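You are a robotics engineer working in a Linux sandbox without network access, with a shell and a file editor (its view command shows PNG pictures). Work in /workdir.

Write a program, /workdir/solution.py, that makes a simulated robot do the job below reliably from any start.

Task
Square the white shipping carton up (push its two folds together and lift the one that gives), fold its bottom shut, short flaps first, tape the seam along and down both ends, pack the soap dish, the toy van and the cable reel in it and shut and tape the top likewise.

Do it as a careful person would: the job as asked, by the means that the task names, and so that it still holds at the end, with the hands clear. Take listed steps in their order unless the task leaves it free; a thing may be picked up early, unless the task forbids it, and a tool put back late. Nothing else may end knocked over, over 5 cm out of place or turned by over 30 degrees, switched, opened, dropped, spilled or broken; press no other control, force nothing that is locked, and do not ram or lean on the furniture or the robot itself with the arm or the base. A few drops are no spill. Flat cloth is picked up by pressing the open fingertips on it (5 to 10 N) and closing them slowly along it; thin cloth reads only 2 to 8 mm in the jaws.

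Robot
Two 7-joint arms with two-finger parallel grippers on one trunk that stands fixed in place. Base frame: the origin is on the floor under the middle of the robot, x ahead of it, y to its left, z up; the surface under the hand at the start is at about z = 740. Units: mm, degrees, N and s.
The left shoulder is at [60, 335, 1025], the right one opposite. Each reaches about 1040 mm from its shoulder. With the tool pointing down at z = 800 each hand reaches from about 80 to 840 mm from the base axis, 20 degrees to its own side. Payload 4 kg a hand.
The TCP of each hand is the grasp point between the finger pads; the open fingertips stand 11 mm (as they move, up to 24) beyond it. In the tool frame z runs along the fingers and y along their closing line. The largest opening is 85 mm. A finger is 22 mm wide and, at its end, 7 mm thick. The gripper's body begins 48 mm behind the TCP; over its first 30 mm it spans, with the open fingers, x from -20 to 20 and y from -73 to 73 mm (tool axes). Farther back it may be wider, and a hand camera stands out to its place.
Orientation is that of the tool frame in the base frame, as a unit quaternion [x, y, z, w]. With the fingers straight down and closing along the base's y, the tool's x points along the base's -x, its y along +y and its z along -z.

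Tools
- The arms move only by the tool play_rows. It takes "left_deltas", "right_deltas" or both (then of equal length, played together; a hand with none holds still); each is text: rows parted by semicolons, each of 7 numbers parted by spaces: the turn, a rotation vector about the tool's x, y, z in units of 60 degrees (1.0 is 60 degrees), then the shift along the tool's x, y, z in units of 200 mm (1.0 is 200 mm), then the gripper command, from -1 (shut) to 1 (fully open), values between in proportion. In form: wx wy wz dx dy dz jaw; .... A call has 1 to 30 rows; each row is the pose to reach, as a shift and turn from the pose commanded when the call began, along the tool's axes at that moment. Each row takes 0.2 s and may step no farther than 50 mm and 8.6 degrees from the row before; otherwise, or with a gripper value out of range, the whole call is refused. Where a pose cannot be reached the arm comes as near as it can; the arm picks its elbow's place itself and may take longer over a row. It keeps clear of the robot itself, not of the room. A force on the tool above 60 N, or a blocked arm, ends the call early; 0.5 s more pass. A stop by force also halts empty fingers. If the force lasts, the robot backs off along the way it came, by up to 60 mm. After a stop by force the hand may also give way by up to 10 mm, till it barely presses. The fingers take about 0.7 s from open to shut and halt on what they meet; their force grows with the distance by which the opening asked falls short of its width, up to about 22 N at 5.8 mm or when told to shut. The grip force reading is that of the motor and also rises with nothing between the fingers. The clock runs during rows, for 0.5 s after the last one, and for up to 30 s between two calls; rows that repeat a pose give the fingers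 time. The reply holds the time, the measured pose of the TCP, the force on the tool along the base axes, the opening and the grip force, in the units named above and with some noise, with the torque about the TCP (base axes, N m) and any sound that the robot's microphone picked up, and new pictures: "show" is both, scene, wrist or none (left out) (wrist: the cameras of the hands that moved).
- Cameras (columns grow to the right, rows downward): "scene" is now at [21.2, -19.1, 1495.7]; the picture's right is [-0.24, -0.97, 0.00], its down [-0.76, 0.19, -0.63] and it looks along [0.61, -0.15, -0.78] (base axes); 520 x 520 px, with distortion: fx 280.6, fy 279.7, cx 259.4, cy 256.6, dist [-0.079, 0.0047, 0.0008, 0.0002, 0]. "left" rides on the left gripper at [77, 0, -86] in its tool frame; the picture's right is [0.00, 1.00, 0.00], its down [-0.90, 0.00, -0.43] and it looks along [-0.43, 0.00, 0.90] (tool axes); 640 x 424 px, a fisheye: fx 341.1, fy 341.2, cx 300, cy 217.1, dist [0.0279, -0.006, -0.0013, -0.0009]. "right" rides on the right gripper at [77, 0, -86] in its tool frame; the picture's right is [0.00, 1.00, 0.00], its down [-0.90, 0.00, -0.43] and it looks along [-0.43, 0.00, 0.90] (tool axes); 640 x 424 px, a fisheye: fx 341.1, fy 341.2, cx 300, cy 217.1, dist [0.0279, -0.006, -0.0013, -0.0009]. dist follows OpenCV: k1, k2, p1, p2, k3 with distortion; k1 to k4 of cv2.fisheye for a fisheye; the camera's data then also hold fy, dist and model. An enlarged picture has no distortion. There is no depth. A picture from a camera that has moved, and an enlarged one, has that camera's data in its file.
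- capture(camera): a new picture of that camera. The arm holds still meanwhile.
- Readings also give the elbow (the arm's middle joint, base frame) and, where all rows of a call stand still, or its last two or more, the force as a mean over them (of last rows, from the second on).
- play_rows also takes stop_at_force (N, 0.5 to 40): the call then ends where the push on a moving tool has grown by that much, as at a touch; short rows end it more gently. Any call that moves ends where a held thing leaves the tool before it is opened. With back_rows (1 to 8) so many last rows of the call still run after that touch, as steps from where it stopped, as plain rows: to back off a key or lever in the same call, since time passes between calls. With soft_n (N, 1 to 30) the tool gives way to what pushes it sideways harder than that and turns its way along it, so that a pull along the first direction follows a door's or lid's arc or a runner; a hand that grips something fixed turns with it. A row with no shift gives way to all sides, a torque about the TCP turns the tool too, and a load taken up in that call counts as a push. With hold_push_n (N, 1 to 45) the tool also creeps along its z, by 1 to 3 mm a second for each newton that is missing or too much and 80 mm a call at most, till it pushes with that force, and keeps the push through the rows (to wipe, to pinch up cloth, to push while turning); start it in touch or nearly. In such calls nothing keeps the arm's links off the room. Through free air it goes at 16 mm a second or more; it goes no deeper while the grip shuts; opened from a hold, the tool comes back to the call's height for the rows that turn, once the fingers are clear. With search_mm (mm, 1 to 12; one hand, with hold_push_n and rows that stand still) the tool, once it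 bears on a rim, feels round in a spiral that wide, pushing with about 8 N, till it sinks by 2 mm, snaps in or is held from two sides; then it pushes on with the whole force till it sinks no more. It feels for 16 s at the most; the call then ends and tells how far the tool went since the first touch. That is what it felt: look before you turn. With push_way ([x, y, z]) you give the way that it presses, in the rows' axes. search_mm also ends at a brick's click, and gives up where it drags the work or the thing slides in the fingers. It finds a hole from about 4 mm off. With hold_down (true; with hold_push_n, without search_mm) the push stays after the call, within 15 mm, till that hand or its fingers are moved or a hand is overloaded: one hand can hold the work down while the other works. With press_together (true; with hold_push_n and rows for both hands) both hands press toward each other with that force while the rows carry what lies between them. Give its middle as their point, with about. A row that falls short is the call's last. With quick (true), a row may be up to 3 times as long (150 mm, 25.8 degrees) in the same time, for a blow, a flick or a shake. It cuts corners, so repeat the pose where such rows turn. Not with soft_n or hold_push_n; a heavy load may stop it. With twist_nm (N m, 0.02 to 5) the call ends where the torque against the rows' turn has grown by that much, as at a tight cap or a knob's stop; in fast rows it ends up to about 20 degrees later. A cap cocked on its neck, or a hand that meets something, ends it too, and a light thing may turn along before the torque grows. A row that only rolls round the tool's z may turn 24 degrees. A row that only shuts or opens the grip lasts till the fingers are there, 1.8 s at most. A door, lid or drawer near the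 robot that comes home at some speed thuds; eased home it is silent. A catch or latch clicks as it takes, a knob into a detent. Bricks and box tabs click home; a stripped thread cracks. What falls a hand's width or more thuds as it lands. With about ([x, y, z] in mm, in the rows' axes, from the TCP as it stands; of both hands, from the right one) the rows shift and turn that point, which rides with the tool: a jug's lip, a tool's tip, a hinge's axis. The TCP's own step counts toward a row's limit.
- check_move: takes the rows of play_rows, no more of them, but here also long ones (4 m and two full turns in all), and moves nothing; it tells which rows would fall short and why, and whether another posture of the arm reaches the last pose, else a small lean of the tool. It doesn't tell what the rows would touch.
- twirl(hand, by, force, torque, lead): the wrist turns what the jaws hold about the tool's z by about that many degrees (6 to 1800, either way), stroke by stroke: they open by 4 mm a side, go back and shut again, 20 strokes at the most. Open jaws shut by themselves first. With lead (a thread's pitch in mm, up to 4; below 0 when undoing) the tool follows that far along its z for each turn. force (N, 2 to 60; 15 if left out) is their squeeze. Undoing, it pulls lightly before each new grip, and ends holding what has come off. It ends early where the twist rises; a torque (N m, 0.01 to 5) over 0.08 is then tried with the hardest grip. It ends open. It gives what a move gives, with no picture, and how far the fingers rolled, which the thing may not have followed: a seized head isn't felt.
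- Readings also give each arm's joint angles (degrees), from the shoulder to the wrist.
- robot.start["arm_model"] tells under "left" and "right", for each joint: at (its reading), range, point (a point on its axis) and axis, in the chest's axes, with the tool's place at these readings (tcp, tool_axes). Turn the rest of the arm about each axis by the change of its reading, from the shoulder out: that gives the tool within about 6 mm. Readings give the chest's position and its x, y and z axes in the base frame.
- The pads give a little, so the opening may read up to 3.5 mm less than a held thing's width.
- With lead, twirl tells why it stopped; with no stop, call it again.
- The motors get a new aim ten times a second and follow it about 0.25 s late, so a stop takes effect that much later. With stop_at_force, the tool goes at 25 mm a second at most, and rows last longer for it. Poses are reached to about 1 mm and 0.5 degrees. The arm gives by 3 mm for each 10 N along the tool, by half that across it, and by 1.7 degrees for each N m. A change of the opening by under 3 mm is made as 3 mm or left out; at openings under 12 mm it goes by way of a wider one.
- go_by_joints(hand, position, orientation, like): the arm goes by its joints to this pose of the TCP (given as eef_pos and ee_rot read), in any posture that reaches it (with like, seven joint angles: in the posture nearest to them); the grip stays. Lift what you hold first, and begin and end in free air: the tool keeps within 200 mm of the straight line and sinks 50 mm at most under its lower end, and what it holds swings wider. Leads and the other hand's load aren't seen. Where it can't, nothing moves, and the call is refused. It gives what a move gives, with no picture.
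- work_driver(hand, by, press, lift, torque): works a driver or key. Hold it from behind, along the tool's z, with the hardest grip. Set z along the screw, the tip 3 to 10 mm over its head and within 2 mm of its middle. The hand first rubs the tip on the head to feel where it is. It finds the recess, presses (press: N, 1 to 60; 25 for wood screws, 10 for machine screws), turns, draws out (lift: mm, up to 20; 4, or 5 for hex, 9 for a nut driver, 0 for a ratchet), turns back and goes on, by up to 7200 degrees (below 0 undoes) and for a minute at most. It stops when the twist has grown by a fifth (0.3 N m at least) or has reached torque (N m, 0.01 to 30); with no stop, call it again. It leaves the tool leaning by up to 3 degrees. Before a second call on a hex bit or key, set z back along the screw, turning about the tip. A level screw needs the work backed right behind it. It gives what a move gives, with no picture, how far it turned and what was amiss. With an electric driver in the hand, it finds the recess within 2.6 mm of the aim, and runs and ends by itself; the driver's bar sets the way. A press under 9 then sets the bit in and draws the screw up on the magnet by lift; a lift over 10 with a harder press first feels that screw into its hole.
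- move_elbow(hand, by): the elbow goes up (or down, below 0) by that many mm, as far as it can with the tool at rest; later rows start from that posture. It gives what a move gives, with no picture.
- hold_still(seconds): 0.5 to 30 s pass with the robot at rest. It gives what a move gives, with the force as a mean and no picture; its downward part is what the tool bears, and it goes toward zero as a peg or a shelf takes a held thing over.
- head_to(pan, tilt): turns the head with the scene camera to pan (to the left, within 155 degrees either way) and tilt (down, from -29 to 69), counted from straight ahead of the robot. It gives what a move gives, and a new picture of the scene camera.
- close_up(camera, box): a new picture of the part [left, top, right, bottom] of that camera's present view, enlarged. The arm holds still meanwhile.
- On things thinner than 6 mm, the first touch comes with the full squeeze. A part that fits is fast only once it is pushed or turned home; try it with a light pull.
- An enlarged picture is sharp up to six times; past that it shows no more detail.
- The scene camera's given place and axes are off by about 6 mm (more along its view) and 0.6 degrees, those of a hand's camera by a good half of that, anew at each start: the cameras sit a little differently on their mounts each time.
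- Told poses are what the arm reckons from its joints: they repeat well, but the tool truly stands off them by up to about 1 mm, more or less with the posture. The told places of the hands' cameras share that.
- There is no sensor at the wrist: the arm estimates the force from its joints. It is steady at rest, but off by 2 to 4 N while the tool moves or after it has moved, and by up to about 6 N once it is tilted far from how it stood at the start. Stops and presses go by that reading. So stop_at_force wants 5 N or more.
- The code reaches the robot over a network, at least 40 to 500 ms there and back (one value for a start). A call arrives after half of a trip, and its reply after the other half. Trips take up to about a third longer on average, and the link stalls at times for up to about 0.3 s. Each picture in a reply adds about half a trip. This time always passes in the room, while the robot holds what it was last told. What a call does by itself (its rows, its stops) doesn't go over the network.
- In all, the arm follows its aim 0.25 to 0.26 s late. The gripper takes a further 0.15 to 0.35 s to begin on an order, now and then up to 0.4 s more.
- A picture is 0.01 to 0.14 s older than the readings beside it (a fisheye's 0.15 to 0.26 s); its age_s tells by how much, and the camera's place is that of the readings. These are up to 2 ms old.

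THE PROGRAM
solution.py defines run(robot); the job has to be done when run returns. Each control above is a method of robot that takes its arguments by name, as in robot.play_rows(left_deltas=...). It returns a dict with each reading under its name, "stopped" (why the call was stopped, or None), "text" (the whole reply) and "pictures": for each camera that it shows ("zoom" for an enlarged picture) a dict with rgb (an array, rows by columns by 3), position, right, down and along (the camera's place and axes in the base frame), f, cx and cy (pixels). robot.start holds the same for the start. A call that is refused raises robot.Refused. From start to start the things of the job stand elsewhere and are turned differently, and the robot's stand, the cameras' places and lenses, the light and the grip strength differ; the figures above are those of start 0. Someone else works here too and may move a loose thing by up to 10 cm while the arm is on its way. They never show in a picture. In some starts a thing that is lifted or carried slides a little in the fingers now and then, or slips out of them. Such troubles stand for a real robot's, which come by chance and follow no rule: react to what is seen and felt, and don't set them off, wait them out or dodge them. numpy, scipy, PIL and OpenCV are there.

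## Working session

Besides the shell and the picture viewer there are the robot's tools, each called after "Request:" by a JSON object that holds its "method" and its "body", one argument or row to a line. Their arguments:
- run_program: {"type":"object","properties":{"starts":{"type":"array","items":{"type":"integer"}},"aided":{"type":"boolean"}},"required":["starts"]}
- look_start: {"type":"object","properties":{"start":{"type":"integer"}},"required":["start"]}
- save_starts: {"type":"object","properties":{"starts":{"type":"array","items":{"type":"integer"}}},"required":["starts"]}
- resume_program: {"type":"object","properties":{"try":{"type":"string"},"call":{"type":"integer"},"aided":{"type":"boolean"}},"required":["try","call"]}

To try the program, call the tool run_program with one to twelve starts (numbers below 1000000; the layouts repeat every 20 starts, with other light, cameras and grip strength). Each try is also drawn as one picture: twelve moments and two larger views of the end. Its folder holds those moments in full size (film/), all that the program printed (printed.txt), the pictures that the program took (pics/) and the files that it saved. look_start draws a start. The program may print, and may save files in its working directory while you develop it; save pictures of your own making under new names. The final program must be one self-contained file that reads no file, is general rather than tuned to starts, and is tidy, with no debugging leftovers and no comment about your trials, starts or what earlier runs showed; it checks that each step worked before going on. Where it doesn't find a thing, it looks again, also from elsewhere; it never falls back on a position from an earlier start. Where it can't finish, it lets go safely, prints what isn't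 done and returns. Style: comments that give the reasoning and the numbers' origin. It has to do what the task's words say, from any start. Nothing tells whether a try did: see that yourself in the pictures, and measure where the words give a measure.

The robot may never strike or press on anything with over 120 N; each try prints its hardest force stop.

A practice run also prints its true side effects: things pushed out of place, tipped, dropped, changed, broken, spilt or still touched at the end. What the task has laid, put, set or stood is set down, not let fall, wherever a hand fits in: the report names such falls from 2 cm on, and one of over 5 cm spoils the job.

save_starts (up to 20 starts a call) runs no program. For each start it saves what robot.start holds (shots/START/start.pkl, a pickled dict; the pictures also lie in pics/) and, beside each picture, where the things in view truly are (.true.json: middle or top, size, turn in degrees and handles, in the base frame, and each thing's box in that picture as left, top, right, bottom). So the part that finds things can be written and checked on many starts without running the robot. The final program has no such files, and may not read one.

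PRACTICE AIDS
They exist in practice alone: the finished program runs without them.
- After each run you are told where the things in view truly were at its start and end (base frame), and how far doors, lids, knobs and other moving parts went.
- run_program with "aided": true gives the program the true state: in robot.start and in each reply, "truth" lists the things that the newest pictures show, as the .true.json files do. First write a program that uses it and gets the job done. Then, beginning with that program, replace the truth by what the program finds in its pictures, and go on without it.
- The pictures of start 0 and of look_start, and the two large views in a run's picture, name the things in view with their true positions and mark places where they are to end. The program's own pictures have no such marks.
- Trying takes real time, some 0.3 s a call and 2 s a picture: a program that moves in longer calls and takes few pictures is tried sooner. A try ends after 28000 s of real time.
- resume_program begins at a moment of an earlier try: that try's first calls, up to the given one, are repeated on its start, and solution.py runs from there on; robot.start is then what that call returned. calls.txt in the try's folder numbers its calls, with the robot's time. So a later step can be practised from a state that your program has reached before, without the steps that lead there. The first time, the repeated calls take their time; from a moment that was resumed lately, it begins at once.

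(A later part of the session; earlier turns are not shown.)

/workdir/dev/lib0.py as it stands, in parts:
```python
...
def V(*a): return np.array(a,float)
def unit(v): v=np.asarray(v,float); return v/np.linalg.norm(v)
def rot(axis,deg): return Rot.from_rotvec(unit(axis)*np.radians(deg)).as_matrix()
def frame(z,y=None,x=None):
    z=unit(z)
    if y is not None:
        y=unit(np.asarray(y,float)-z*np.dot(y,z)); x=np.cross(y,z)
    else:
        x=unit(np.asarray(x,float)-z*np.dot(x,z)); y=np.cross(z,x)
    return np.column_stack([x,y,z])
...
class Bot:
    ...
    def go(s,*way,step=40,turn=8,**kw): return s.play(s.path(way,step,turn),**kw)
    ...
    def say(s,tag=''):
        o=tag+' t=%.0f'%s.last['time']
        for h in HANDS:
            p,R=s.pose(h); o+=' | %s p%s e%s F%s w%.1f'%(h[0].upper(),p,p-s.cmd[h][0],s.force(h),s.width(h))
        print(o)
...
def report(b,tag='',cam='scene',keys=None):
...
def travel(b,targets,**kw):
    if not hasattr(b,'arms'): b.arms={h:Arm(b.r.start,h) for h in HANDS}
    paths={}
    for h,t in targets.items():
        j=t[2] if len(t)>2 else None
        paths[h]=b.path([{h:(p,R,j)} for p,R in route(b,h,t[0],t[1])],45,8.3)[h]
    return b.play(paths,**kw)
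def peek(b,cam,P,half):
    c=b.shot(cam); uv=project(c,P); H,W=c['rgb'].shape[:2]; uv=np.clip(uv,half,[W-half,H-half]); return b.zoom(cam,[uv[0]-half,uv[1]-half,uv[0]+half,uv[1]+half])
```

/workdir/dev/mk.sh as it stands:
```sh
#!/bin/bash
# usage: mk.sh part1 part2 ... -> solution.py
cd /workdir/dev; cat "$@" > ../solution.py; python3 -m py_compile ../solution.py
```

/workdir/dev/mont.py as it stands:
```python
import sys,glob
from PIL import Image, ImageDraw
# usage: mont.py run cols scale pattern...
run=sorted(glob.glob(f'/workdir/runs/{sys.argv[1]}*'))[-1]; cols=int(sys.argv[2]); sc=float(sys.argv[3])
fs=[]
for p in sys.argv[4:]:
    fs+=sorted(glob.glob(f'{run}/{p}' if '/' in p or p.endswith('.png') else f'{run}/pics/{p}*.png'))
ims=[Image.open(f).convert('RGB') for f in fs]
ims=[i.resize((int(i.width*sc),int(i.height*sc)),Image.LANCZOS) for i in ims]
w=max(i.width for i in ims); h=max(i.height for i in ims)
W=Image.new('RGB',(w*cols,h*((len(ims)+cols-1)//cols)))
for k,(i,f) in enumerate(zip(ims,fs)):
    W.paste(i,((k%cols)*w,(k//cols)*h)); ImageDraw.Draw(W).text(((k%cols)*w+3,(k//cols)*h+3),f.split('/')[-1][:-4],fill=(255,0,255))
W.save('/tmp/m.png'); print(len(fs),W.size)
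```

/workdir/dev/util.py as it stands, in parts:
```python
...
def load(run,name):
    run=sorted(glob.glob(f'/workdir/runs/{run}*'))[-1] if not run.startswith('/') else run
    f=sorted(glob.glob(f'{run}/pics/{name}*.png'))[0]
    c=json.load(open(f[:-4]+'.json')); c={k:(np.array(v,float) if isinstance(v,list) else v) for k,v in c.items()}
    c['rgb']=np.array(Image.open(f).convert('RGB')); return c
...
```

```bash
cd /workdir; python3 -c "
import json
t=json.load(open('shots/0/pics/000_scene.true.json'))
for x in (t['things'] if isinstance(t,dict) else t): print(x)
if isinstance(t,dict): print({k:v for k,v in t.items() if k!='things'})
"; ls runs/*/pics | head -120; cat runs/012_start0/calls.txt | cut -c1-100 | head -70
```

```text
{'name': 'soap dish', 'centre': [538.0, -370.0, 760.0], 'size': [90.0, 54.0, 22.0], 'yaw': -170.0, 'tilt': 0, 'foot_top_z': [749.0, 771.0], 'box': [308, 245, 334, 271]}
{'name': 'white shipping carton inside', 'top': [429.0, 131.0, 813.0], 'size': [188.0, 128.0], 'yaw': -89.0}
{'name': 'toy van', 'centre': [523.0, -286.0, 767.0], 'size': [76.0, 39.0, 36.0], 'yaw': -170.0, 'tilt': 0, 'foot_top_z': [749.0, 785.0], 'box': [289, 252, 309, 277]}
{'name': 'cable reel', 'centre': [510.0, -212.0, 764.0], 'size': [48.0, 48.0, 30.0], 'yaw': -170.0, 'tilt': 0, 'foot_top_z': [749.0, 779.0], 'box': [271, 264, 286, 282]}
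{'name': 'white shipping carton left wall', 'centre': [473.0, 162.0, 748.0], 'moves': 'turns', 'axis': [-1.0, -0.02, 0.0], 'pivot': [474.0, 92.0, 749.0], 'now': 2.0, 'shut_open': [90.0, 0.0], 'box': [139, 292, 187, 331]}
{'name': 'white shipping carton left bottom flap', 'centre': [390.0, 160.0, 748.0], 'handles': [[364.0, 137.0, 749.0]], 'moves': 'turns', 'axis': [0.02, -1.0, 0.03], 'pivot': [426.0, 161.0, 748.0], 'now': 0.0, 'shut_open': [90.0, 0.0], 'box': [140, 318, 189, 354]}
{'name': 'white shipping carton front bottom flap', 'centre': [387.0, 130.0, 742.0], 'handles': [[359.0, 162.0, 742.0]], 'moves': 'turns', 'axis': [-0.02, 1.0, 0.0], 'pivot': [423.0, 131.0, 742.0], 'now': 0.0, 'shut_open': [90.0, 0.0], 'box': [141, 320, 210, 356]}
{'name': 'white shipping carton left top flap', 'centre': [555.0, 164.0, 748.0], 'handles': [[583.0, 164.0, 748.0]], 'moves': 'turns', 'axis': [-0.02, 1.0, -0.03], 'pivot': [520.0, 163.0, 748.0], 'now': 0.0, 'shut_open': [90.0, 0.0], 'box': [139, 274, 183, 303]}
{'name': 'white shipping carton front top flap', 'centre': [560.0, 134.0, 742.0], 'handles': [[587.0, 134.0, 742.0]], 'moves': 'turns', 'axis': [0.02, -1.0, 0.0], 'pivot': [524.0, 133.0, 742.0], 'now': 0.0, 'shut_open': [90.0, 0.0], 'box': [142, 274, 184, 291]}
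{'name': 'white shipping carton back wall', 'centre': [476.0, -8.0, 751.0], 'moves': 'turns', 'axis': [-1.0, -0.02, 0.0], 'pivot': [479.0, -108.0, 749.0], 'now': 178.0, 'shut_open': [90.0, 0.0], 'box': [183, 276, 253, 321]}
{'name': 'white shipping carton back bottom flap', 'centre': [390.0, -10.0, 751.0], 'handles': [[364.0, -43.0, 751.0]], 'moves': 'turns', 'axis': [0.02, -1.0, 0.0], 'pivot': [426.0, -9.0, 751.0], 'now': 0.0, 'shut_open': [90.0, 0.0], 'box': [188, 304, 258, 342]}
{'name': 'white shipping carton back top flap', 'centre': [563.0, -6.0, 751.0], 'handles': [[590.0, -6.0, 751.0]], 'moves': 'turns', 'axis': [-0.02, 1.0, 0.0], 'pivot': [527.0, -7.0, 751.0], 'now': 0.0, 'shut_open': [90.0, 0.0], 'box': [182, 261, 245, 290]}
{'name': 'blue tape gun', 'centre': [515.0, 356.0, 769.0], 'size': [307.0, 125.0, 58.0], 'yaw': 11.0, 'tilt': 0, 'foot_top_z': [740.0, 798.0], 'handles': [[427.0, 322.0, 769.0]], 'box': [68, 260, 115, 354]}
{'name': 'picking board', 'centre': [523.0, -286.0, 744.0], 'size': [160.0, 260.0, 9.0], 'yaw': -170.0, 'tilt': 0, 'foot_top_z': [740.0, 749.0], 'box': [253, 240, 344, 303]}
{'time_s': 0.0}
runs/002_start4/pics:
000_left.json
000_left.png
000_right.json
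000_right.png
000_scene.json
000_scene.png
001_scene.json
001_scene.png
002_zoom.json
002_zoom.png
003_zoom.json
003_zoom.png
004_zoom.json
004_zoom.png
005_zoom.json
005_zoom.png

runs/003_start0/pics:
000_left.json
000_left.png
000_right.json
000_right.png
000_scene.json
000_scene.png
001_left.json
001_left.png
002_left.json
002_left.png
003_zoom.json
003_zoom.png
006_left.json
006_left.png
007_zoom.json
007_zoom.png
009_left.json
009_left.png
011_zoom.json
011_zoom.png
013_left.json
013_left.png
014_zoom.json
014_zoom.png

runs/004_start0/pics:
000_left.json
000_left.png
000_right.json
000_right.png
000_scene.json
000_scene.png
001_left.json
001_left.png
001_right.json
001_right.png
001_scene.json
001_scene.png
007_left.json
007_left.png
008_right.json
008_right.png
009_scene.json
009_scene.png

runs/005_start0/pics:
000_left.json
000_left.png
000_right.json
000_right.png
000_scene.json
000_scene.png
014_scene.json
014_scene.png
016_scene.json
016_scene.png
018_scene.json
018_scene.png
020_scene.json
020_scene.png
022_scene.json
022_scene.png
024_scene.json
024_scene.png

runs/006_start0/pics:
000_left.json
000_left.png
000_right.json
000_right.png
000_scene.json
000_scene.png
010_scene.json
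010_scene.png
012_scene.json
012_scene.png
014_scene.json
014_scene.png
016_scene.json
016_scene.png
018_scene.json
018_scene.png
020_scene.json
020_scene.png
022_scene.json
022_scene.png
024_scene.json
024_scene.png

runs/007_start0/pics:
000_left.json
000_left.png
000_right.json
000_right.png
000_scene.json
000_scene.png
007_scene.json
007_scene.png
009_scene.json
009_scene.png
011_scene.json
1 6.6 s play_rows
2 8.5 s play_rows
3 10.5 s play_rows
4 14.6 s play_rows
5 14.7 s capture
6 17.6 s play_rows
7 17.8 s capture
8 23.3 s play_rows
9 23.4 s capture
10 28.2 s play_rows
11 28.3 s capture
12 34.7 s play_rows
13 34.9 s capture
14 40.4 s play_rows
15 40.6 s capture
16 61.3 s hold_still
17 61.4 s capture
```

```bash
cd /workdir; python3 dev/mont.py 002 2 1.0 '00[2-5]_zoom'; cp /tmp/m.png /tmp/m1.png; python3 dev/mont.py 003 2 1.0 '*zoom'
```

```text
4 (1280, 1280)
4 (1280, 1280)
```

View /tmp/m1.png

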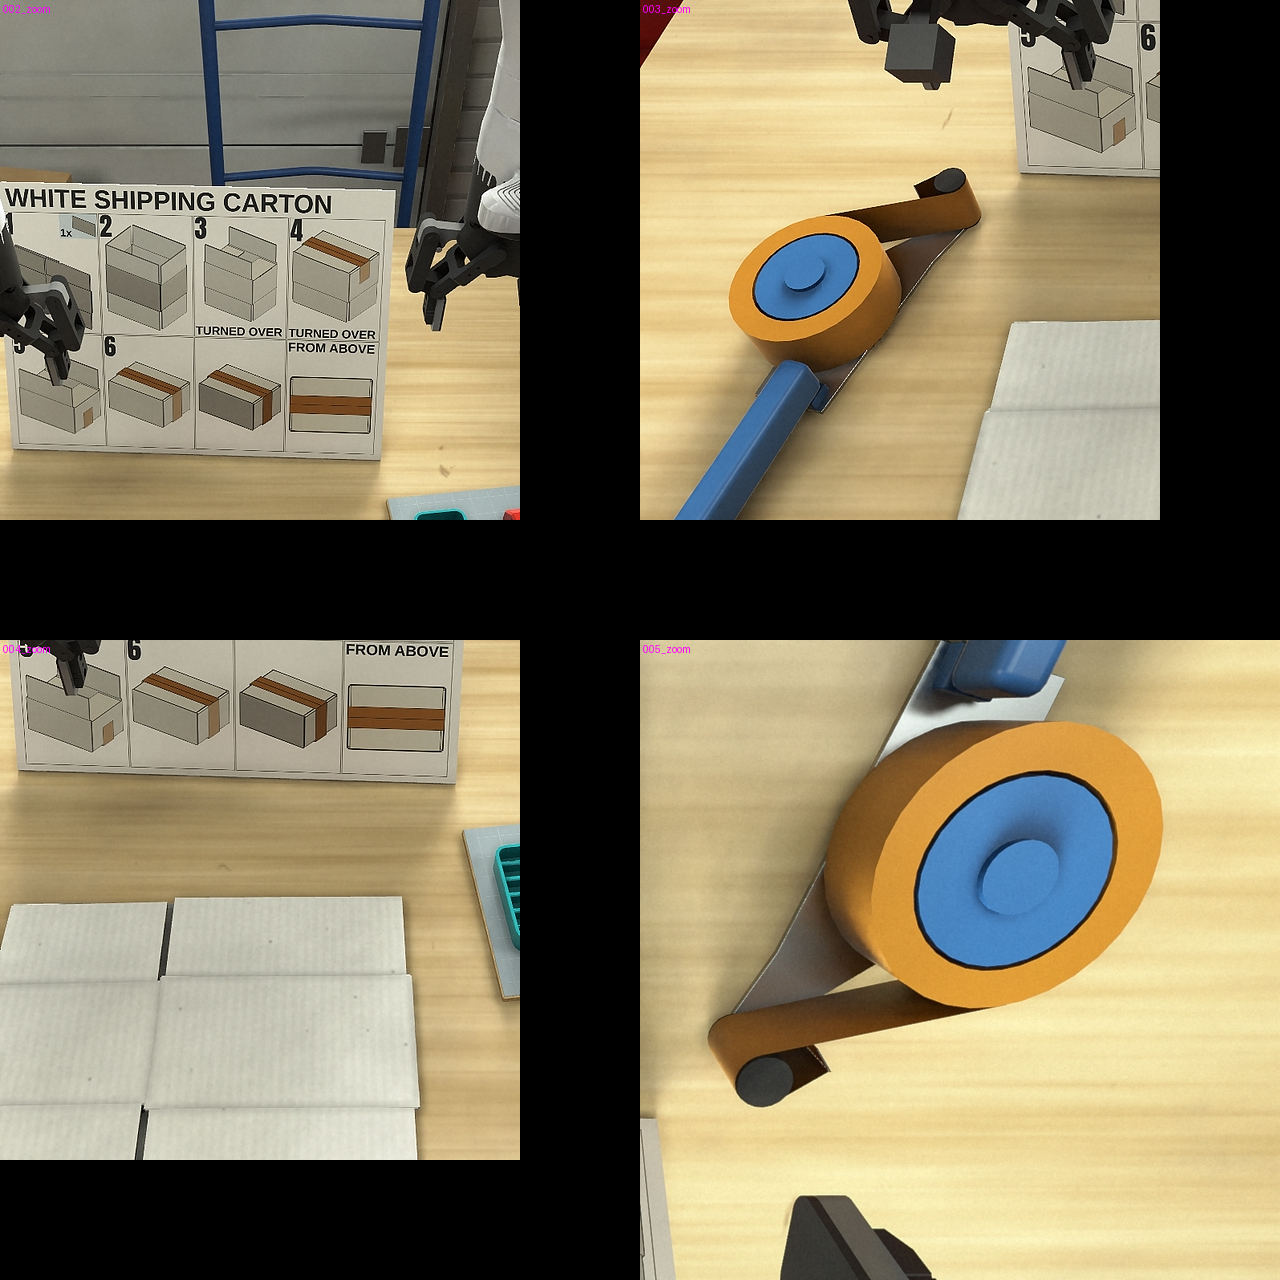

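View /tmp/m.png

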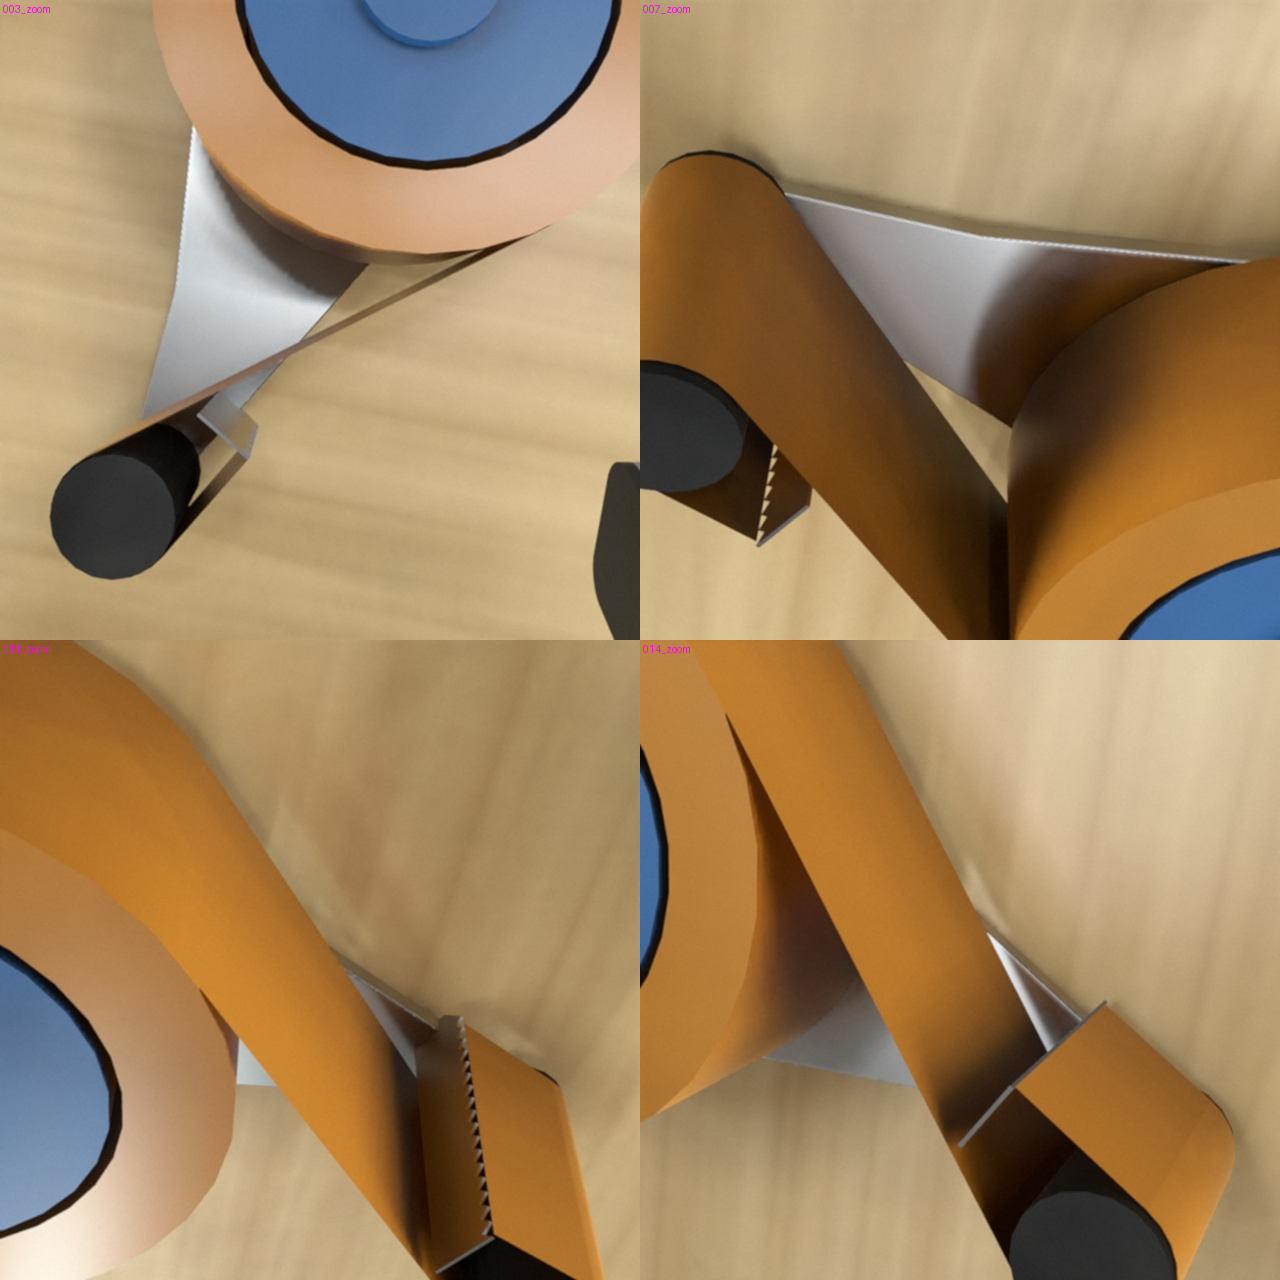

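```bash
cd /workdir; cat > dev/lay.py <<'E'
from util import *
import pickle
def truth(s):
    T={}
    for c in ('scene','left','right'):
        t=json.load(open(f'/workdir/shots/{s}/pics/000_{c}.true.json'))
        for x in t['things']: T[x['name'].replace('white shipping carton ','')]=x
    return T
if __name__=='__main__':
  for s in range(20):
    T=truth(s); i=T['inside']; yaw=i['yaw']+90; a=rot(Z,yaw)@X; o=V(*i['top'])+45*a
    g=T['blue tape gun']; b=T['picking board']
    other=[k for k in T if not any(w in k for w in('flap','wall','inside','gun','board','dish','van','reel'))]
    print(s,'carton',o[:2].round(),yaw,'gun',g['centre'][:2],g['yaw'],'board',b['centre'][:2],b['yaw'],[(k,T[k].get('centre'),T[k].get('yaw'),T[k].get('size')) for k in other])
E
cd dev; python3 lay.py
```

```text
0 carton [474. 132.] 1.0 gun [515.0, 356.0] 11.0 board [523.0, -286.0] -170.0 []
1 carton [386. 152.] -1.0 gun [447.0, 438.0] -6.0 board [473.0, -240.0] -121.0 [('carton leaflet', [765.0, 146.0, 873.0], -83.0, [420.0, 193.0, 265.0])]Traceback (most recent call last):
  File "/workdir/dev/lay.py", line 12, in <module>
    g=T['blue tape gun']; b=T['picking board']
      ~^^^^^^^^^^^^^^^^^
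KeyError: 'blue tape gun'
```

```bash
cd /workdir/dev; sed -i "s/g=T\['blue tape gun'\]; b=T\['picking board'\]/g=[v for k,v in T.items() if 'gun' in k][0]; b=[v for k,v in T.items() if 'board' in k][0]/" lay.py; python3 - <<'E'
from lay import *
for s in range(20):
    T=truth(s)
    print(s,[k for k in T if not any(w in k for w in('flap','wall'))])
E
```

```text
0 ['soap dish', 'inside', 'toy van', 'cable reel', 'blue tape gun', 'picking board']
1 ['soap dish', 'inside', 'toy van', 'cable reel', 'picking board', 'blue tape gun', 'carton leaflet']
2 ['soap dish', 'inside', 'toy van', 'cable reel', 'carton leaflet', 'picking board']
3 ['soap dish', 'inside', 'toy van', 'cable reel', 'blue tape gun']
4 ['soap dish', 'inside', 'toy van', 'cable reel', 'carton leaflet', 'blue tape gun', 'picking board']
5 ['soap dish', 'inside', 'toy van', 'cable reel', 'picking board', 'blue tape gun']
6 ['soap dish', 'inside', 'toy van', 'cable reel', 'picking board']
7 ['soap dish', 'inside', 'toy van', 'cable reel', 'carton leaflet', 'blue tape gun']
8 ['soap dish', 'inside', 'toy van', 'cable reel', 'blue tape gun', 'picking board', 'carton leaflet']
9 ['soap dish', 'inside', 'toy van', 'cable reel', 'picking board', 'blue tape gun']
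10 ['soap dish', 'inside', 'toy van', 'cable reel', 'carton leaflet', 'picking board', 'blue tape gun']
11 ['white shipping carton', 'soap dish', 'inside', 'toy van', 'cable reel', 'picking board', 'blue tape gun']
12 ['white shipping carton', 'soap dish', 'inside', 'toy van', 'cable reel', 'blue tape gun', 'picking board', 'carton leaflet']
13 ['soap dish', 'inside', 'toy van', 'cable reel', 'picking board']
14 ['white shipping carton', 'soap dish', 'inside', 'toy van', 'cable reel', 'blue tape gun', 'picking board', 'carton leaflet']
15 ['soap dish', 'inside', 'toy van', 'cable reel', 'blue tape gun', 'carton leaflet', 'picking board']
16 ['soap dish', 'inside', 'toy van', 'cable reel', 'blue tape gun', 'carton leaflet', 'picking board']
17 ['white shipping carton', 'soap dish', 'inside', 'toy van', 'cable reel', 'blue tape gun', 'picking board', 'carton leaflet']
18 ['soap dish', 'inside', 'toy van', 'cable reel', 'picking board', 'carton leaflet']
19 ['soap dish', 'inside', 'toy van', 'cable reel', 'carton leaflet', 'picking board']
```

```bash
cd /workdir/dev; python3 - <<'E'
from lay import *
for s in range(20):
    T=truth(s); i=T['inside']; yaw=i['yaw']+90; Rc=rot(Z,yaw); o=V(*i['top'])+45*Rc[:,0]
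    def f(k):
        if k not in T: return '-'
        t=T[k]; return '%s y%d rel%s'%(t['centre'][:2],t['yaw'],((V(*t['centre'])-o)@Rc)[:2].round())
    print(s,'C',o[:2].round(),yaw,'| G',f('blue tape gun'),'| B',f('picking board'),'| L',f('carton leaflet'))
E
```

```text
0 C [474. 132.] 1.0 | G [515.0, 356.0] y11 rel[ 45. 223.] | B [523.0, -286.0] y-170 rel[  42. -419.] | L -
1 C [386. 152.] -1.0 | G [447.0, 438.0] y-6 rel[ 56. 287.] | B [473.0, -240.0] y-121 rel[  94. -391.] | L [765.0, 146.0] y-83 rel[379.   0.]
2 C [351. 183.] 10.0 | G - | B [517.0, -181.0] y-105 rel[ 100. -387.] | L [696.0, 157.0] y-90 rel[335. -85.]
3 C [421. 272.] 1.0 | G [471.0, 474.0] y6 rel[ 54. 201.] | B - | L -
4 C [341. 180.] 0.0 | G [434.0, 423.0] y-14 rel[ 93. 243.] | B [470.0, -252.0] y7 rel[ 129. -432.] | L [692.0, 93.0] y-92 rel[351. -87.]
5 C [454. 198.] -8.0 | G [508.0, 445.0] y-21 rel[ 19. 252.] | B [492.0, -175.0] y-61 rel[  90. -364.] | L -
6 C [340.  18.] -3.0 | G - | B [440.0, -359.0] y177 rel[ 120. -371.] | L -
7 C [415. 224.] -7.0 | G [492.0, 495.0] y9 rel[ 44. 279.] | B - | L [729.0, 163.0] y-89 rel[319. -22.]
8 C [440. 110.] 0.0 | G [490.0, 360.0] y0 rel[ 50. 250.] | B [416.0, -326.0] y-170 rel[ -24. -436.] | L [750.0, 50.0] y-90 rel[310. -60.]
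9 C [386. 171.] 11.0 | G [474.0, 425.0] y-3 rel[135. 233.] | B [572.0, -276.0] y10 rel[  97. -474.] | L -
10 C [415.  31.] 2.0 | G [456.0, 313.0] y-23 rel[ 51. 281.] | B [553.0, -350.0] y70 rel[ 125. -385.] | L [786.0, 23.0] y-89 rel[371. -21.]
11 C [416. 239.] -14.0 | G [444.0, 493.0] y4 rel[-34. 253.] | B [512.0, -199.0] y-80 rel[ 199. -402.] | L -
12 C [371. 267.] -7.0 | G [417.0, 470.0] y5 rel[ 21. 208.] | B [420.0, -180.0] y-8 rel[ 103. -437.] | L [712.0, 254.0] y-91 rel[340.  29.]
13 C [440. 110.] 0.0 | G - | B [550.0, -333.0] y39 rel[ 110. -443.] | L -
14 C [365. 279.] 5.0 | G [440.0, 551.0] y16 rel[ 99. 264.] | B [462.0, -183.0] y-37 rel[  57. -469.] | L [721.0, 148.0] y-90 rel[ 343. -161.]
15 C [429. 132.] 1.0 | G [505.0, 405.0] y12 rel[ 81. 272.] | B [489.0, -314.0] y3 rel[  52. -447.] | L [800.0, 12.0] y-98 rel[ 369. -126.]
16 C [372. 174.] 2.0 | G [422.0, 373.0] y-5 rel[ 57. 198.] | B [416.0, -229.0] y53 rel[  30. -404.] | L [684.0, 45.0] y-89 rel[ 307. -139.]
17 C [360. 245.] 0.0 | G [451.0, 530.0] y-8 rel[ 91. 285.] | B [482.0, -151.0] y6 rel[ 122. -396.] | L [708.0, 77.0] y-92 rel[ 348. -168.]
18 C [419. 124.] -12.0 | G - | B [607.0, -297.0] y94 rel[ 271. -372.] | L [738.0, 22.0] y-87 rel[333. -33.]
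19 C [369. 115.] 4.0 | G - | B [427.0, -305.0] y-102 rel[  29. -423.] | L [752.0, -8.0] y-70 rel[ 374. -150.]
```

```bash
cd /workdir; ls runs/012_start0 runs/012_start0/film; cat runs/012_start0/printed.txt | cut -c1-220; for r in 011 012; do f=$(ls runs/${r}_start0/*.py 2>/dev/null); [ -n "$f" ] && sed -n '/^def main/,$p' $f; done
```

```text
runs/012_start0:
calls.txt
film
film.png
pics
printed.txt
solution.py

runs/012_start0/film:
00_0s.png
01_7s.png
02_15s.png
03_18s.png
04_23s.png
05_23s.png
06_35s.png
07_35s.png
08_40s.png
09_41s.png
10_61s.png
11_62s.png
8 t=15 | L p[473.9 245.4 766.4] e[ 1.5 20.   0.7] F[-2.5 29.2  3. ] w0.0 | R p[ 482.2 -125.1  779. ] e[  4.1 -20.7  -1.4] F[  0.  -30.1   2.9] w0.0
: lewa=6.8 bawa=173.2  inside [431.0, 131.0, 813.0] yaw -89.0 tilt None
30 t=18 | L p[473.1 247.  765.7] e[ 1.   5.6 -0. ] F[0.  5.8 0.5] w0.0 | R p[ 479.7 -108.2  831.7] e[ 1.6 -5.1  0.7] F[-0.1 -8.3  1.4] w0.0
: lewa=29.9 bawa=150.1  inside [430.0, 131.0, 813.0] yaw -89.0 tilt None
90 t=23 | L p[471.8 254.2 764.9] e[-0.1  0.7 -0.1] F[0.2 1.2 2.1] w0.0 | R p[476.8  15.  903. ] e[ 0.8 -0.7  2.6] F[-0.4 -2.8  3.9] w0.0
: lewa=96.1 riwa=96.1 bawa=83.9  white  [473.0, 129.0, 749.0] yaw -89.0 tilt 4 inside [429.0, 123.0, 820.0] yaw -89.0 tilt None
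back t=28 | L p[471.8 254.  765.4] e[-0.1  0.5  0.4] F[0.3 1.1 2.1] w0.0 | R p[479.5 -94.2 853.4] e[ 1.6 -3.1  2.2] F[ 0.2 -4.8  5.7] w0.0
: lewa=44.6 bawa=135.4  white  [474.0, 130.0, 748.0] yaw -89.0 tilt 4 inside [429.0, 125.0, 820.0] yaw -89.0 tilt None
110 t=35 | L p[471.7 253.5 765.2] e[-0.2 -0.   0.2] F[-0.1 -0.4  1.8] w0.0 | R p[475.8  63.2 893.7] e[ 0.6 -0.2  2. ] F[0.8 0.2 2.8] w0.0
: lewa=116.9 riwa=116.9 bawa=63.1  white  [473.0, 129.0, 750.0] yaw -89.0 tilt 5 inside [429.0, 122.0, 821.0] yaw -89.0 tilt None
back t=40 | L p[471.7 253.6 765.4] e[-0.2  0.1  0.4] F[-0.1 -0.7  2.2] w0.0 | R p[478.6 -76.6 871.3] e[ 1.  -2.7  3. ] F[-0.2 -4.3  6.6] w0.0
: lewa=55.3 bawa=124.7  white  [473.0, 130.0, 748.0] yaw -89.0 tilt 4 inside [429.0, 124.0, 820.0] yaw -89.0 tilt None
20 s later: lewa=55.0 bawa=125.0  white  [474.0, 130.0, 748.0] yaw -89.0 tilt 4 inside [429.0, 125.0, 820.0] yaw -89.0 tilt None
```

```bash
cd /workdir; sed -n '/^def run/,$p' runs/012_start0/solution.py | tail -32; sed -n '/^def run/,$p' runs/011_start0/solution.py | tail -30;  cat runs/013_start0/printed.txt | cut -c1-220; python3 dev/mont.py 012 3 0.8 'film/0[3-7]*' 'film/11*'
```

```text
def run(robot):
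    b=Bot(robot)
    t=b.truth['inside']; Rc=rot(Z,t['yaw']+90); a,u=Rc[:,0],Rc[:,1]
    o=V(*t['top'])+a*45; o[2]=740
    def P(aa,uu,z): return o+a*aa+u*uu+Z*z
    def L(c,tilt): R=frame(rot(a,-tilt)@-Z,x=u); return (c-R@V(-11,0,24),R,0)
    def Rr(c,tilt): R=frame(rot(a,tilt)@-Z,x=-u); return (c-R@V(-11,0,24),R,0)
    b.go({'left':(P(0,130,200),frame(-Z,x=-u),0),'right':(P(0,-270,200),frame(-Z,x=u),0)},{'left':(None,frame(-Z,x=a)),'right':(None,frame(-Z,x=a))},{'left':L(P(0,110,120),9),'right':Rr(P(0,-250,120),20)})
    b.go({'left':L(P(0,110,15),9),'right':Rr(P(0,-250,20),20)},{'left':L(P(0,110,3.6),9),'right':Rr(P(0,-250,8),20),'step':3})
    def at(th,s,tl):
        c,sn=np.cos(np.radians(th)),np.sin(np.radians(th)); f=P(0,-100-140*c,3.3+140*sn); l=P(0,100,max(3.6,22*np.sin(np.radians(tl))+.3)); e=unit(P(0,100,3.3)-f)
        return {'left':L(l-u*s,tl),'right':Rr(f+e*s,20)}
    b.go(at(2,0,9),at(2,20,9),at(4,21,9),at(8,21,9),step=3); b.say('8'); report(b,'',keys=['wall'])
    b.go(at(14,14,9),at(22,8,9),at(30,5,9),step=5); b.say('30'); report(b,'',keys=['wall'])
    b.go(*[at(th,3,9+(th-30)*.6) for th in range(35,91,5)],step=8); b.say('90'); report(b,'',keys=['wall'])
    b.go(*[at(th,3,45) for th in range(85,39,-5)],step=8); b.say('back'); report(b,'',keys=['wall'])
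    b.go(*[at(th,3,45) for th in range(45,111,5)],step=8); b.say('110'); report(b,'',keys=['wall'])
    b.go(*[at(th,3,45) for th in range(105,49,-5)],step=8); b.say('back'); report(b,'',keys=['wall'])
    b.still(20); report(b,'20 s later',keys=['wall'])
def run(robot):
    b=Bot(robot)
    t=b.truth['inside']; Rc=rot(Z,t['yaw']+90); a,u=Rc[:,0],Rc[:,1]
    o=V(*t['top'])+a*45; o[2]=740
    def P(aa,uu,z): return o+a*aa+u*uu+Z*z
    RL=frame(rot(a,-9)@-Z,x=u); RR=frame(rot(a,20)@-Z,x=-u)
    def tl(c): return c-RL@V(-11,0,24)
    def tr(c): return c-RR@V(-11,0,24)
    b.go({'left':(P(0,130,200),frame(-Z,x=-u),0),'right':(P(0,-270,200),frame(-Z,x=u),0)},{'left':(None,frame(-Z,x=a)),'right':(None,frame(-Z,x=a))},{'left':(tl(P(0,110,120)),RL,0),'right':(tr(P(0,-250,120)),RR,0)})
    print(b.joints('left'),b.joints('right'))
    b.go({'left':(tl(P(0,110,15)),),'right':(tr(P(0,-250,20)),)})
    for h,f,uu in (('left',tl,110),('right',tr,-250)):
        b.move(h,f(P(0,uu,-8)),stop_at_force=5,step=4); b.say('down')
        p,R=b.pose(h); print('corner z',(p+R@V(-11,0,24))[2]-740); b.move(h,p+Z*0.5)
    pl=b.cmd['left'][0]; pr=b.cmd['right'][0]
    for d,z in ((14,0),(20,1),(26,2),(32,4),(32,14)):
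        b.go({'left':(pl-u*d,),'right':(pr+u*d+Z*z,)},step=3); b.say('push %d'%d); report(b,'',keys=['wall'])
released t=29 | L p[471.9 253.5 765.3] e[ 0.2 -0.8  0.5] F[-0.2 -0.8  1.5] w0.0 | R p[476.8 -93.6 897.6] e[-1.1  0.4 -2.1] F[-1.2  0.9  1.6] w0.0
: lewa=39.1 bawa=140.9  white  [473.0, 128.0, 747.0] yaw -89.0 tilt 3 inside [429.0, 123.0, 819.0] yaw -89.0 tilt None
20 s later: lewa=39.1 bawa=140.9  white  [473.0, 128.0, 747.0] yaw -89.0 tilt 3 inside [429.0, 123.0, 819.0] yaw -89.0 tilt None
   TEXT: stops so far: 1, the hardest at 66 N / stopped in row 8 (right hand): the force on the tool passed its limit at 66 N (the readings are from after the stop); the commanded pose is now the measured one
100 t=54 | L p[476.7 272.1 768.5] e[ 5.  17.8  3.7] F[-0.9 -1.7  1.8] w0.0 | R p[485.5 -44.2 872.8] e[0. 0. 0.] F[-0.5  1.  -1.1] w0.0
: lewa=40.3 bawa=139.7  inside [433.0, 156.0, 813.0] yaw -89.0 tilt None
   TEXT: stops so far: 1, the hardest at 66 N
back: lewa=24.5 bawa=155.5  inside [433.0, 156.0, 814.0] yaw -89.0 tilt None
   TEXT: stops so far: 1, the hardest at 66 N
115 t=62 | L p[476.2 272.2 768.4] e[ 4.5 17.9  3.6] F[-0.5 -1.7  1.3] w0.0 | R p[475.6  49.7 853.9] e[ 0.2 -0.3  0.4] F[ 1.3 -0.3  0.2] w0.0
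: bawa=155.5 lewa=24.5  inside [433.0, 156.0, 813.0] yaw -89.0 tilt None
   TEXT: stops so far: 1, the hardest at 66 N
back: lewa=24.5 bawa=155.5  inside [433.0, 156.0, 814.0] yaw -89.0 tilt None
   TEXT: stops so far: 1, the hardest at 66 N
130 t=70 | L p[476.2 272.3 768.4] e[ 4.5 18.   3.6] F[-0.8 -1.8  1.3] w0.0 | R p[474.4  74.  839.7] e[-0.6 -0.7  1. ] F[-0.5 -0.1  1.2] w0.0
: bawa=155.5 lewa=24.5  inside [433.0, 156.0, 813.0] yaw -89.0 tilt None
   TEXT: stops so far: 1, the hardest at 66 N
back: lewa=24.5 bawa=155.5  inside [433.0, 156.0, 814.0] yaw -89.0 tilt None
6 (1536, 640)
```

View /tmp/m.png

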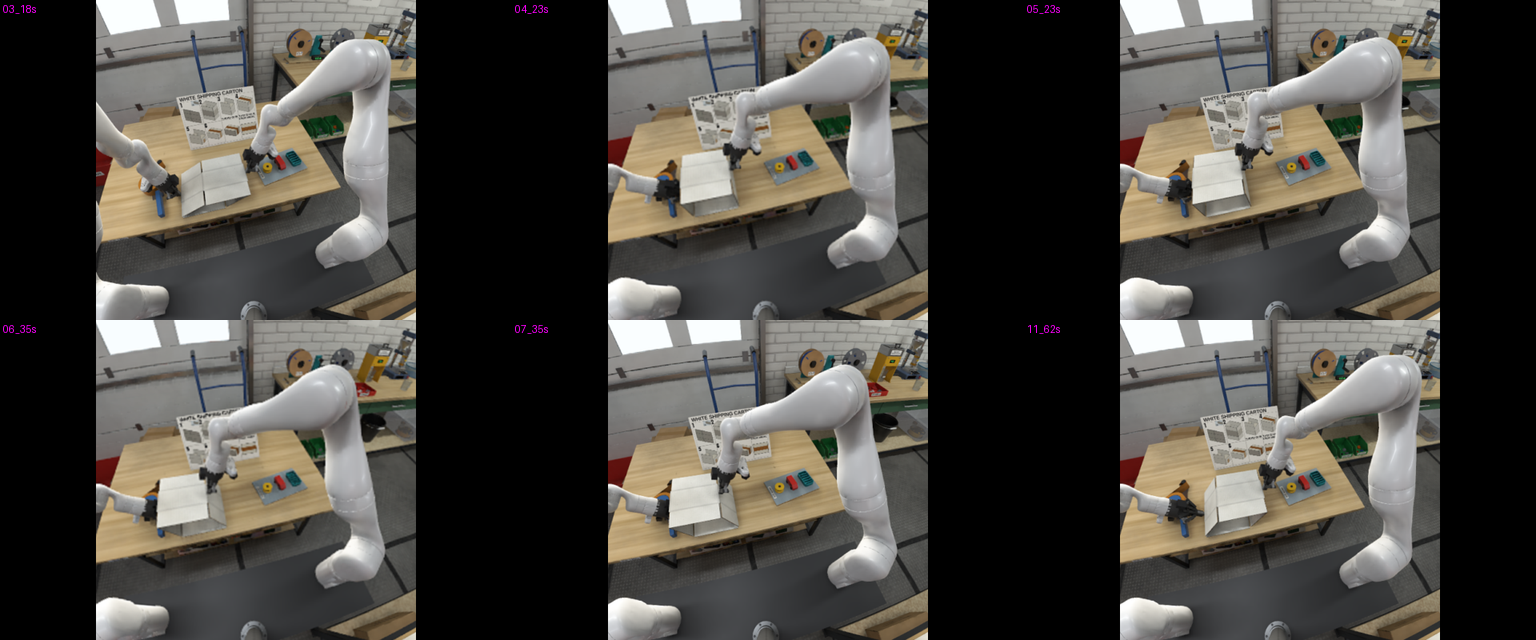

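```bash
cd /workdir/dev
cat > e4.py <<'E'
def cs(d): return np.cos(np.radians(d)),np.sin(np.radians(d))
def main(b):
    t=b.truth['inside']; Rc=rot(Z,t['yaw']+90); a,u=Rc[:,0],Rc[:,1]
    o=V(*t['top'])+a*45; o[2]=740
    def P(aa,uu,z): return o+a*aa+u*uu+Z*z
    def L(c,tilt): R=frame(rot(a,-tilt)@-Z,x=u); return (c-R@V(-11,0,24),R,0)
    def Rr(c,tilt): R=frame(rot(a,tilt)@-Z,x=-u); return (c-R@V(-11,0,24),R,0)
    travel(b,{'left':L(P(0,110,150),9),'right':Rr(P(0,-250,150),20)})
    b.go({'left':L(P(0,110,15),9),'right':Rr(P(0,-250,20),20)},{'left':L(P(0,110,3.6),9),'right':Rr(P(0,-250,8),20),'step':3})
    def at(th,s,tl,sh=0,dn=0,tr=20):
        c,sn=cs(th); f=P(0,-100-140*c,3.3+140*sn); l=P(0,100,3.6); e=unit(l-f)
        return {'left':L(l-u*(s+sh),tl),'right':Rr(f+e*s-u*sh-Z*dn,tr)}
    b.go(at(2,0,9),at(2,20,9),at(4,21,9),at(8,21,9),step=3); b.say('8')
    b.go(at(14,14,9),at(22,8,9),at(30,5,9),step=5); b.say('30'); report(b,'',keys=['wall'])
    b.go(*[at(th,3,9+(th-30)*.2,(th-30)*70/60) for th in range(35,91,5)],step=8); b.say('90'); report(b,'',keys=['wall'])
    b.go(at(90,2,21,70,3),step=2); b.say('press'); report(b,'',keys=['wall'])
    b.go({'left':L(P(0,55,10),21)},{'left':L(P(0,90,200),21)}); b.say('left off'); report(b,'',keys=['wall'])
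    for th1,th2 in ((95,120),(125,143)):
        b.go(*[{'right':at(th,0,21,70,3)['right']} for th in np.linspace(th1,th2,6)],step=8); b.say(str(th2)); report(b,'',keys=['wall'])
    peek(b,'scene',P(0,-70,80),60)
    b.go(*[{'right':at(th,0,21,70,2)['right']} for th in np.linspace(140,100,9)],step=8); b.say('100'); report(b,'',keys=['wall'])
    b.go(*[{'right':at(th,s,21,70,0)['right']} for th,s in ((95,-2),(90,-6),(85,-15),(85,-50))],step=8); b.say('off'); report(b,'',keys=['wall'])
E
./mk.sh lib0.py e4.py
```

```text
(no output)
```

Request:
{"method": "run_program", "body": {
  "starts": [0],
  "aided": true
}}

```text
start 0: the program ran to its end; ended at 40 s after 22 calls; force stops 0; side effects: none; picture: runs/021_start0/film.png
truly, at the start (base frame, mm): soap dish middle [538.0, -370.0, 760.0], turned -170.0 degrees; white shipping carton inside top [429.0, 131.0, 813.0], turned -89.0 degrees; toy van middle [523.0, -286.0, 767.0], turned -170.0 degrees; cable reel middle [510.0, -212.0, 764.0], turned -170.0 degrees; white shipping carton left wall middle [473.0, 162.0, 748.0], turned to 2.0 degrees (shut 90.0, open 0.0); white shipping carton left bottom flap middle [390.0, 160.0, 748.0], turned to 0.0 degrees (shut 90.0, open 0.0); white shipping carton front bottom flap middle [387.0, 130.0, 742.0], turned to 0.0 degrees (shut 90.0, open 0.0); white shipping carton left top flap middle [555.0, 164.0, 748.0], turned to 0.0 degrees (shut 90.0, open 0.0); white shipping carton front top flap middle [560.0, 134.0, 742.0], turned to 0.0 degrees (shut 90.0, open 0.0); white shipping carton back wall middle [476.0, -8.0, 751.0], turned to 178.0 degrees (shut 90.0, open 0.0); white shipping carton back bottom flap middle [390.0, -10.0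, 751.0], turned to 0.0 degrees (shut 90.0, open 0.0); white shipping carton back top flap middle [563.0, -6.0, 751.0], turned to 0.0 degrees (shut 90.0, open 0.0); blue tape gun middle [515.0, 356.0, 769.0], turned 11.0 degrees; picking board middle [523.0, -286.0, 744.0], turned -170.0 degrees
truly, at the end (base frame, mm): soap dish middle [538.0, -370.0, 760.0], turned -170.0 degrees; white shipping carton inside top [429.0, 233.0, 813.0], turned -89.0 degrees; toy van middle [523.0, -286.0, 767.0], turned -170.0 degrees; cable reel middle [510.0, -212.0, 764.0], turned -170.0 degrees; white shipping carton back wall middle [476.0, 156.0, 862.0], turned to 124.1 degrees (shut 90.0, open 0.0); white shipping carton back bottom flap middle [389.0, 154.0, 862.0], turned to 0.0 degrees (shut 90.0, open 0.0); white shipping carton back top flap middle [562.0, 158.0, 862.0], turned to 0.0 degrees (shut 90.0, open 0.0); white shipping carton left wall middle [472.0, 297.0, 803.0], turned to 55.9 degrees (shut 90.0, open 0.0); white shipping carton left bottom flap middle [390.0, 294.0, 803.0], turned to 0.6 degrees (shut 90.0, open 0.0); white shipping carton left top flap middle [555.0, 298.0, 802.0], turned to 1.0 degrees (shut 90.0, open 0.0); white shipping carton right wall middle [477.0, 94.0, 801.0], turned to 55.9 degrees (shut 90.0, open 0.0); white shipping carton right bottom flap middle [395.0, 92.0, 801.0], turned to -0.0 degrees (shut 90.0, open 0.0); white shipping carton right top flap middle [560.0, 96.0, 801.0], turned to -0.0 degrees (shut 90.0, open 0.0); white shipping carton front bottom flap middle [387.0, 232.0, 742.0], turned to 0.0 degrees (shut 90.0, open 0.0); white shipping carton front top flap middle [560.0, 237.0, 742.0], turned to 0.0 degrees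 (shut 90.0, open 0.0); blue tape gun middle [516.0, 377.0, 769.0], turned 7.0 degrees
truly, parts that move: white shipping carton left wall turns from 90 (shut) to 0 (open) degrees: 2 at the start, 2 to 109.2 on the way, 55.9 at the end; white shipping carton left bottom flap turns from 90 (shut) to 0 (open) degrees: 0 at the start, 0 to 0.6 on the way, 0.6 at the end; white shipping carton front bottom flap turns from 90 (shut) to 0 (open) degrees: 0 at the start, 0 to 0 on the way, 0 at the end; white shipping carton left top flap turns from 90 (shut) to 0 (open) degrees: 0 at the start, 0 to 1 on the way, 1 at the end; white shipping carton front top flap turns from 90 (shut) to 0 (open) degrees: 0 at the start, 0 to 0.1 on the way, 0 at the end; white shipping carton back wall turns from 90 (shut) to 0 (open) degrees: 178 at the start, 70.8 to 178 on the way, 124.1 at the end; white shipping carton back bottom flap turns from 90 (shut) to 0 (open) degrees: 0 at the start, 0 to 0 on the way, 0 at the end; white shipping carton back top flap turns from 90 (shut) to 0 (open) degrees: 0 at the start, 0 to 0 on the way, 0 at the end
8 t=15 | L p[474.2 245.8 766.2] e[ 1.8 20.4  0.6] F[-0.7 28.7  2.3] w0.0 | R p[ 482.1 -124.6  778.9] e[  4.  -20.2  -1.5] F[ -0.3 -30.5   2.4] w0.0
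30 t=18 | L p[473.2 246.9 765.7] e[1.1 5.5 0.1] F[-0.1  7.   0.2] w0.0 | R p[ 479.6 -108.3  831.5] e[ 1.5 -5.2  0.5] F[-0.6 -8.3  0.8] w0.0
: lewa=29.8 bawa=150.2  inside [430.0, 131.0, 813.0] yaw -89.0 tilt None
90 t=22 | L p[475.2 185.  766.1] e[2.  7.4 4. ] F[-2.4 11.1  8.7] w0.0 | R p[478.6 -57.2 902.9] e[ 1.4 -2.9  2.5] F[-1.7 -5.6  5. ] w0.0
: lewa=90.9 bawa=89.1  white  [477.0, 64.0, 745.0] yaw -89.0 tilt 2 inside [432.0, 61.0, 817.0] yaw -89.0 tilt None
press t=23 | L p[475.2 184.9 766.1] e[2.  6.3 4. ] F[-0.1  8.3  8.7] w0.0 | R p[478.5 -57.  902.7] e[ 1.2 -1.9  4.8] F[-2.  -4.7  9.4] w0.0
: lewa=91.0 bawa=89.0  white  [477.0, 64.0, 745.0] yaw -89.0 tilt 2 inside [432.0, 61.0, 817.0] yaw -89.0 tilt None
left off t=25 | L p[472.  241.  959.2] e[-0.1  0.4  0.7] F[-0.5 -1.6  0.3] w0.0 | R p[478.6 -55.1 902.8] e[ 1.3 -0.   4.9] F[-0.6 -1.9  7.6] w0.0
: riwa=90.0 bawa=90.0 lewa=90.0  white  [477.0, 64.0, 742.0] yaw -89.0 tilt 0 inside [432.0, 63.0, 813.0] yaw -89.0 tilt None
120 t=29 | L p[472.3 240.6 959. ] e[ 0.2 -0.   0.5] F[-0.2 -1.8 -0.2] w0.0 | R p[476.4  12.5 880.8] e[ 0.3 -0.8  0.5] F[-0.3  0.2  1.1] w0.0
: riwa=104.1 bawa=75.9 lewa=104.1  white  [476.0, 106.0, 742.0] yaw -89.0 tilt 0 inside [431.0, 105.0, 814.0] yaw -89.0 tilt None
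143 t=32 | L p[472.3 240.5 959. ] e[ 0.2 -0.1  0.5] F[-0.2 -1.8  0. ] w0.0 | R p[476.6  54.1 844.8] e[ 1.3 -1.   1.5] F[ 0.1 -1.   3.1] w0.0
: bawa=120.5 lewa=59.5  inside [429.0, 233.0, 813.0] yaw -89.0 tilt None
100 t=37 | L p[472.3 240.6 959. ] e[ 0.2 -0.   0.5] F[-0.3 -1.7 -0.2] w0.0 | R p[476.7 -32.7 898.2] e[-0.2 -0.3  0.2] F[ 0.6 -0.3  0.8] w0.0
: bawa=124.1 riwa=55.9 lewa=55.9  inside [429.0, 233.0, 813.0] yaw -89.0 tilt None
off t=40 | L p[472.3 240.6 959. ] e[ 0.2 -0.   0.5] F[-0.1 -1.5 -0.3] w0.0 | R p[ 478.3 -111.2  929.4] e[ 0.1 -0.5  0.4] F[-1.3  1.   1.1] w0.0
: bawa=124.1 lewa=55.9 riwa=55.9  inside [429.0, 233.0, 813.0] yaw -89.0 tilt None
```

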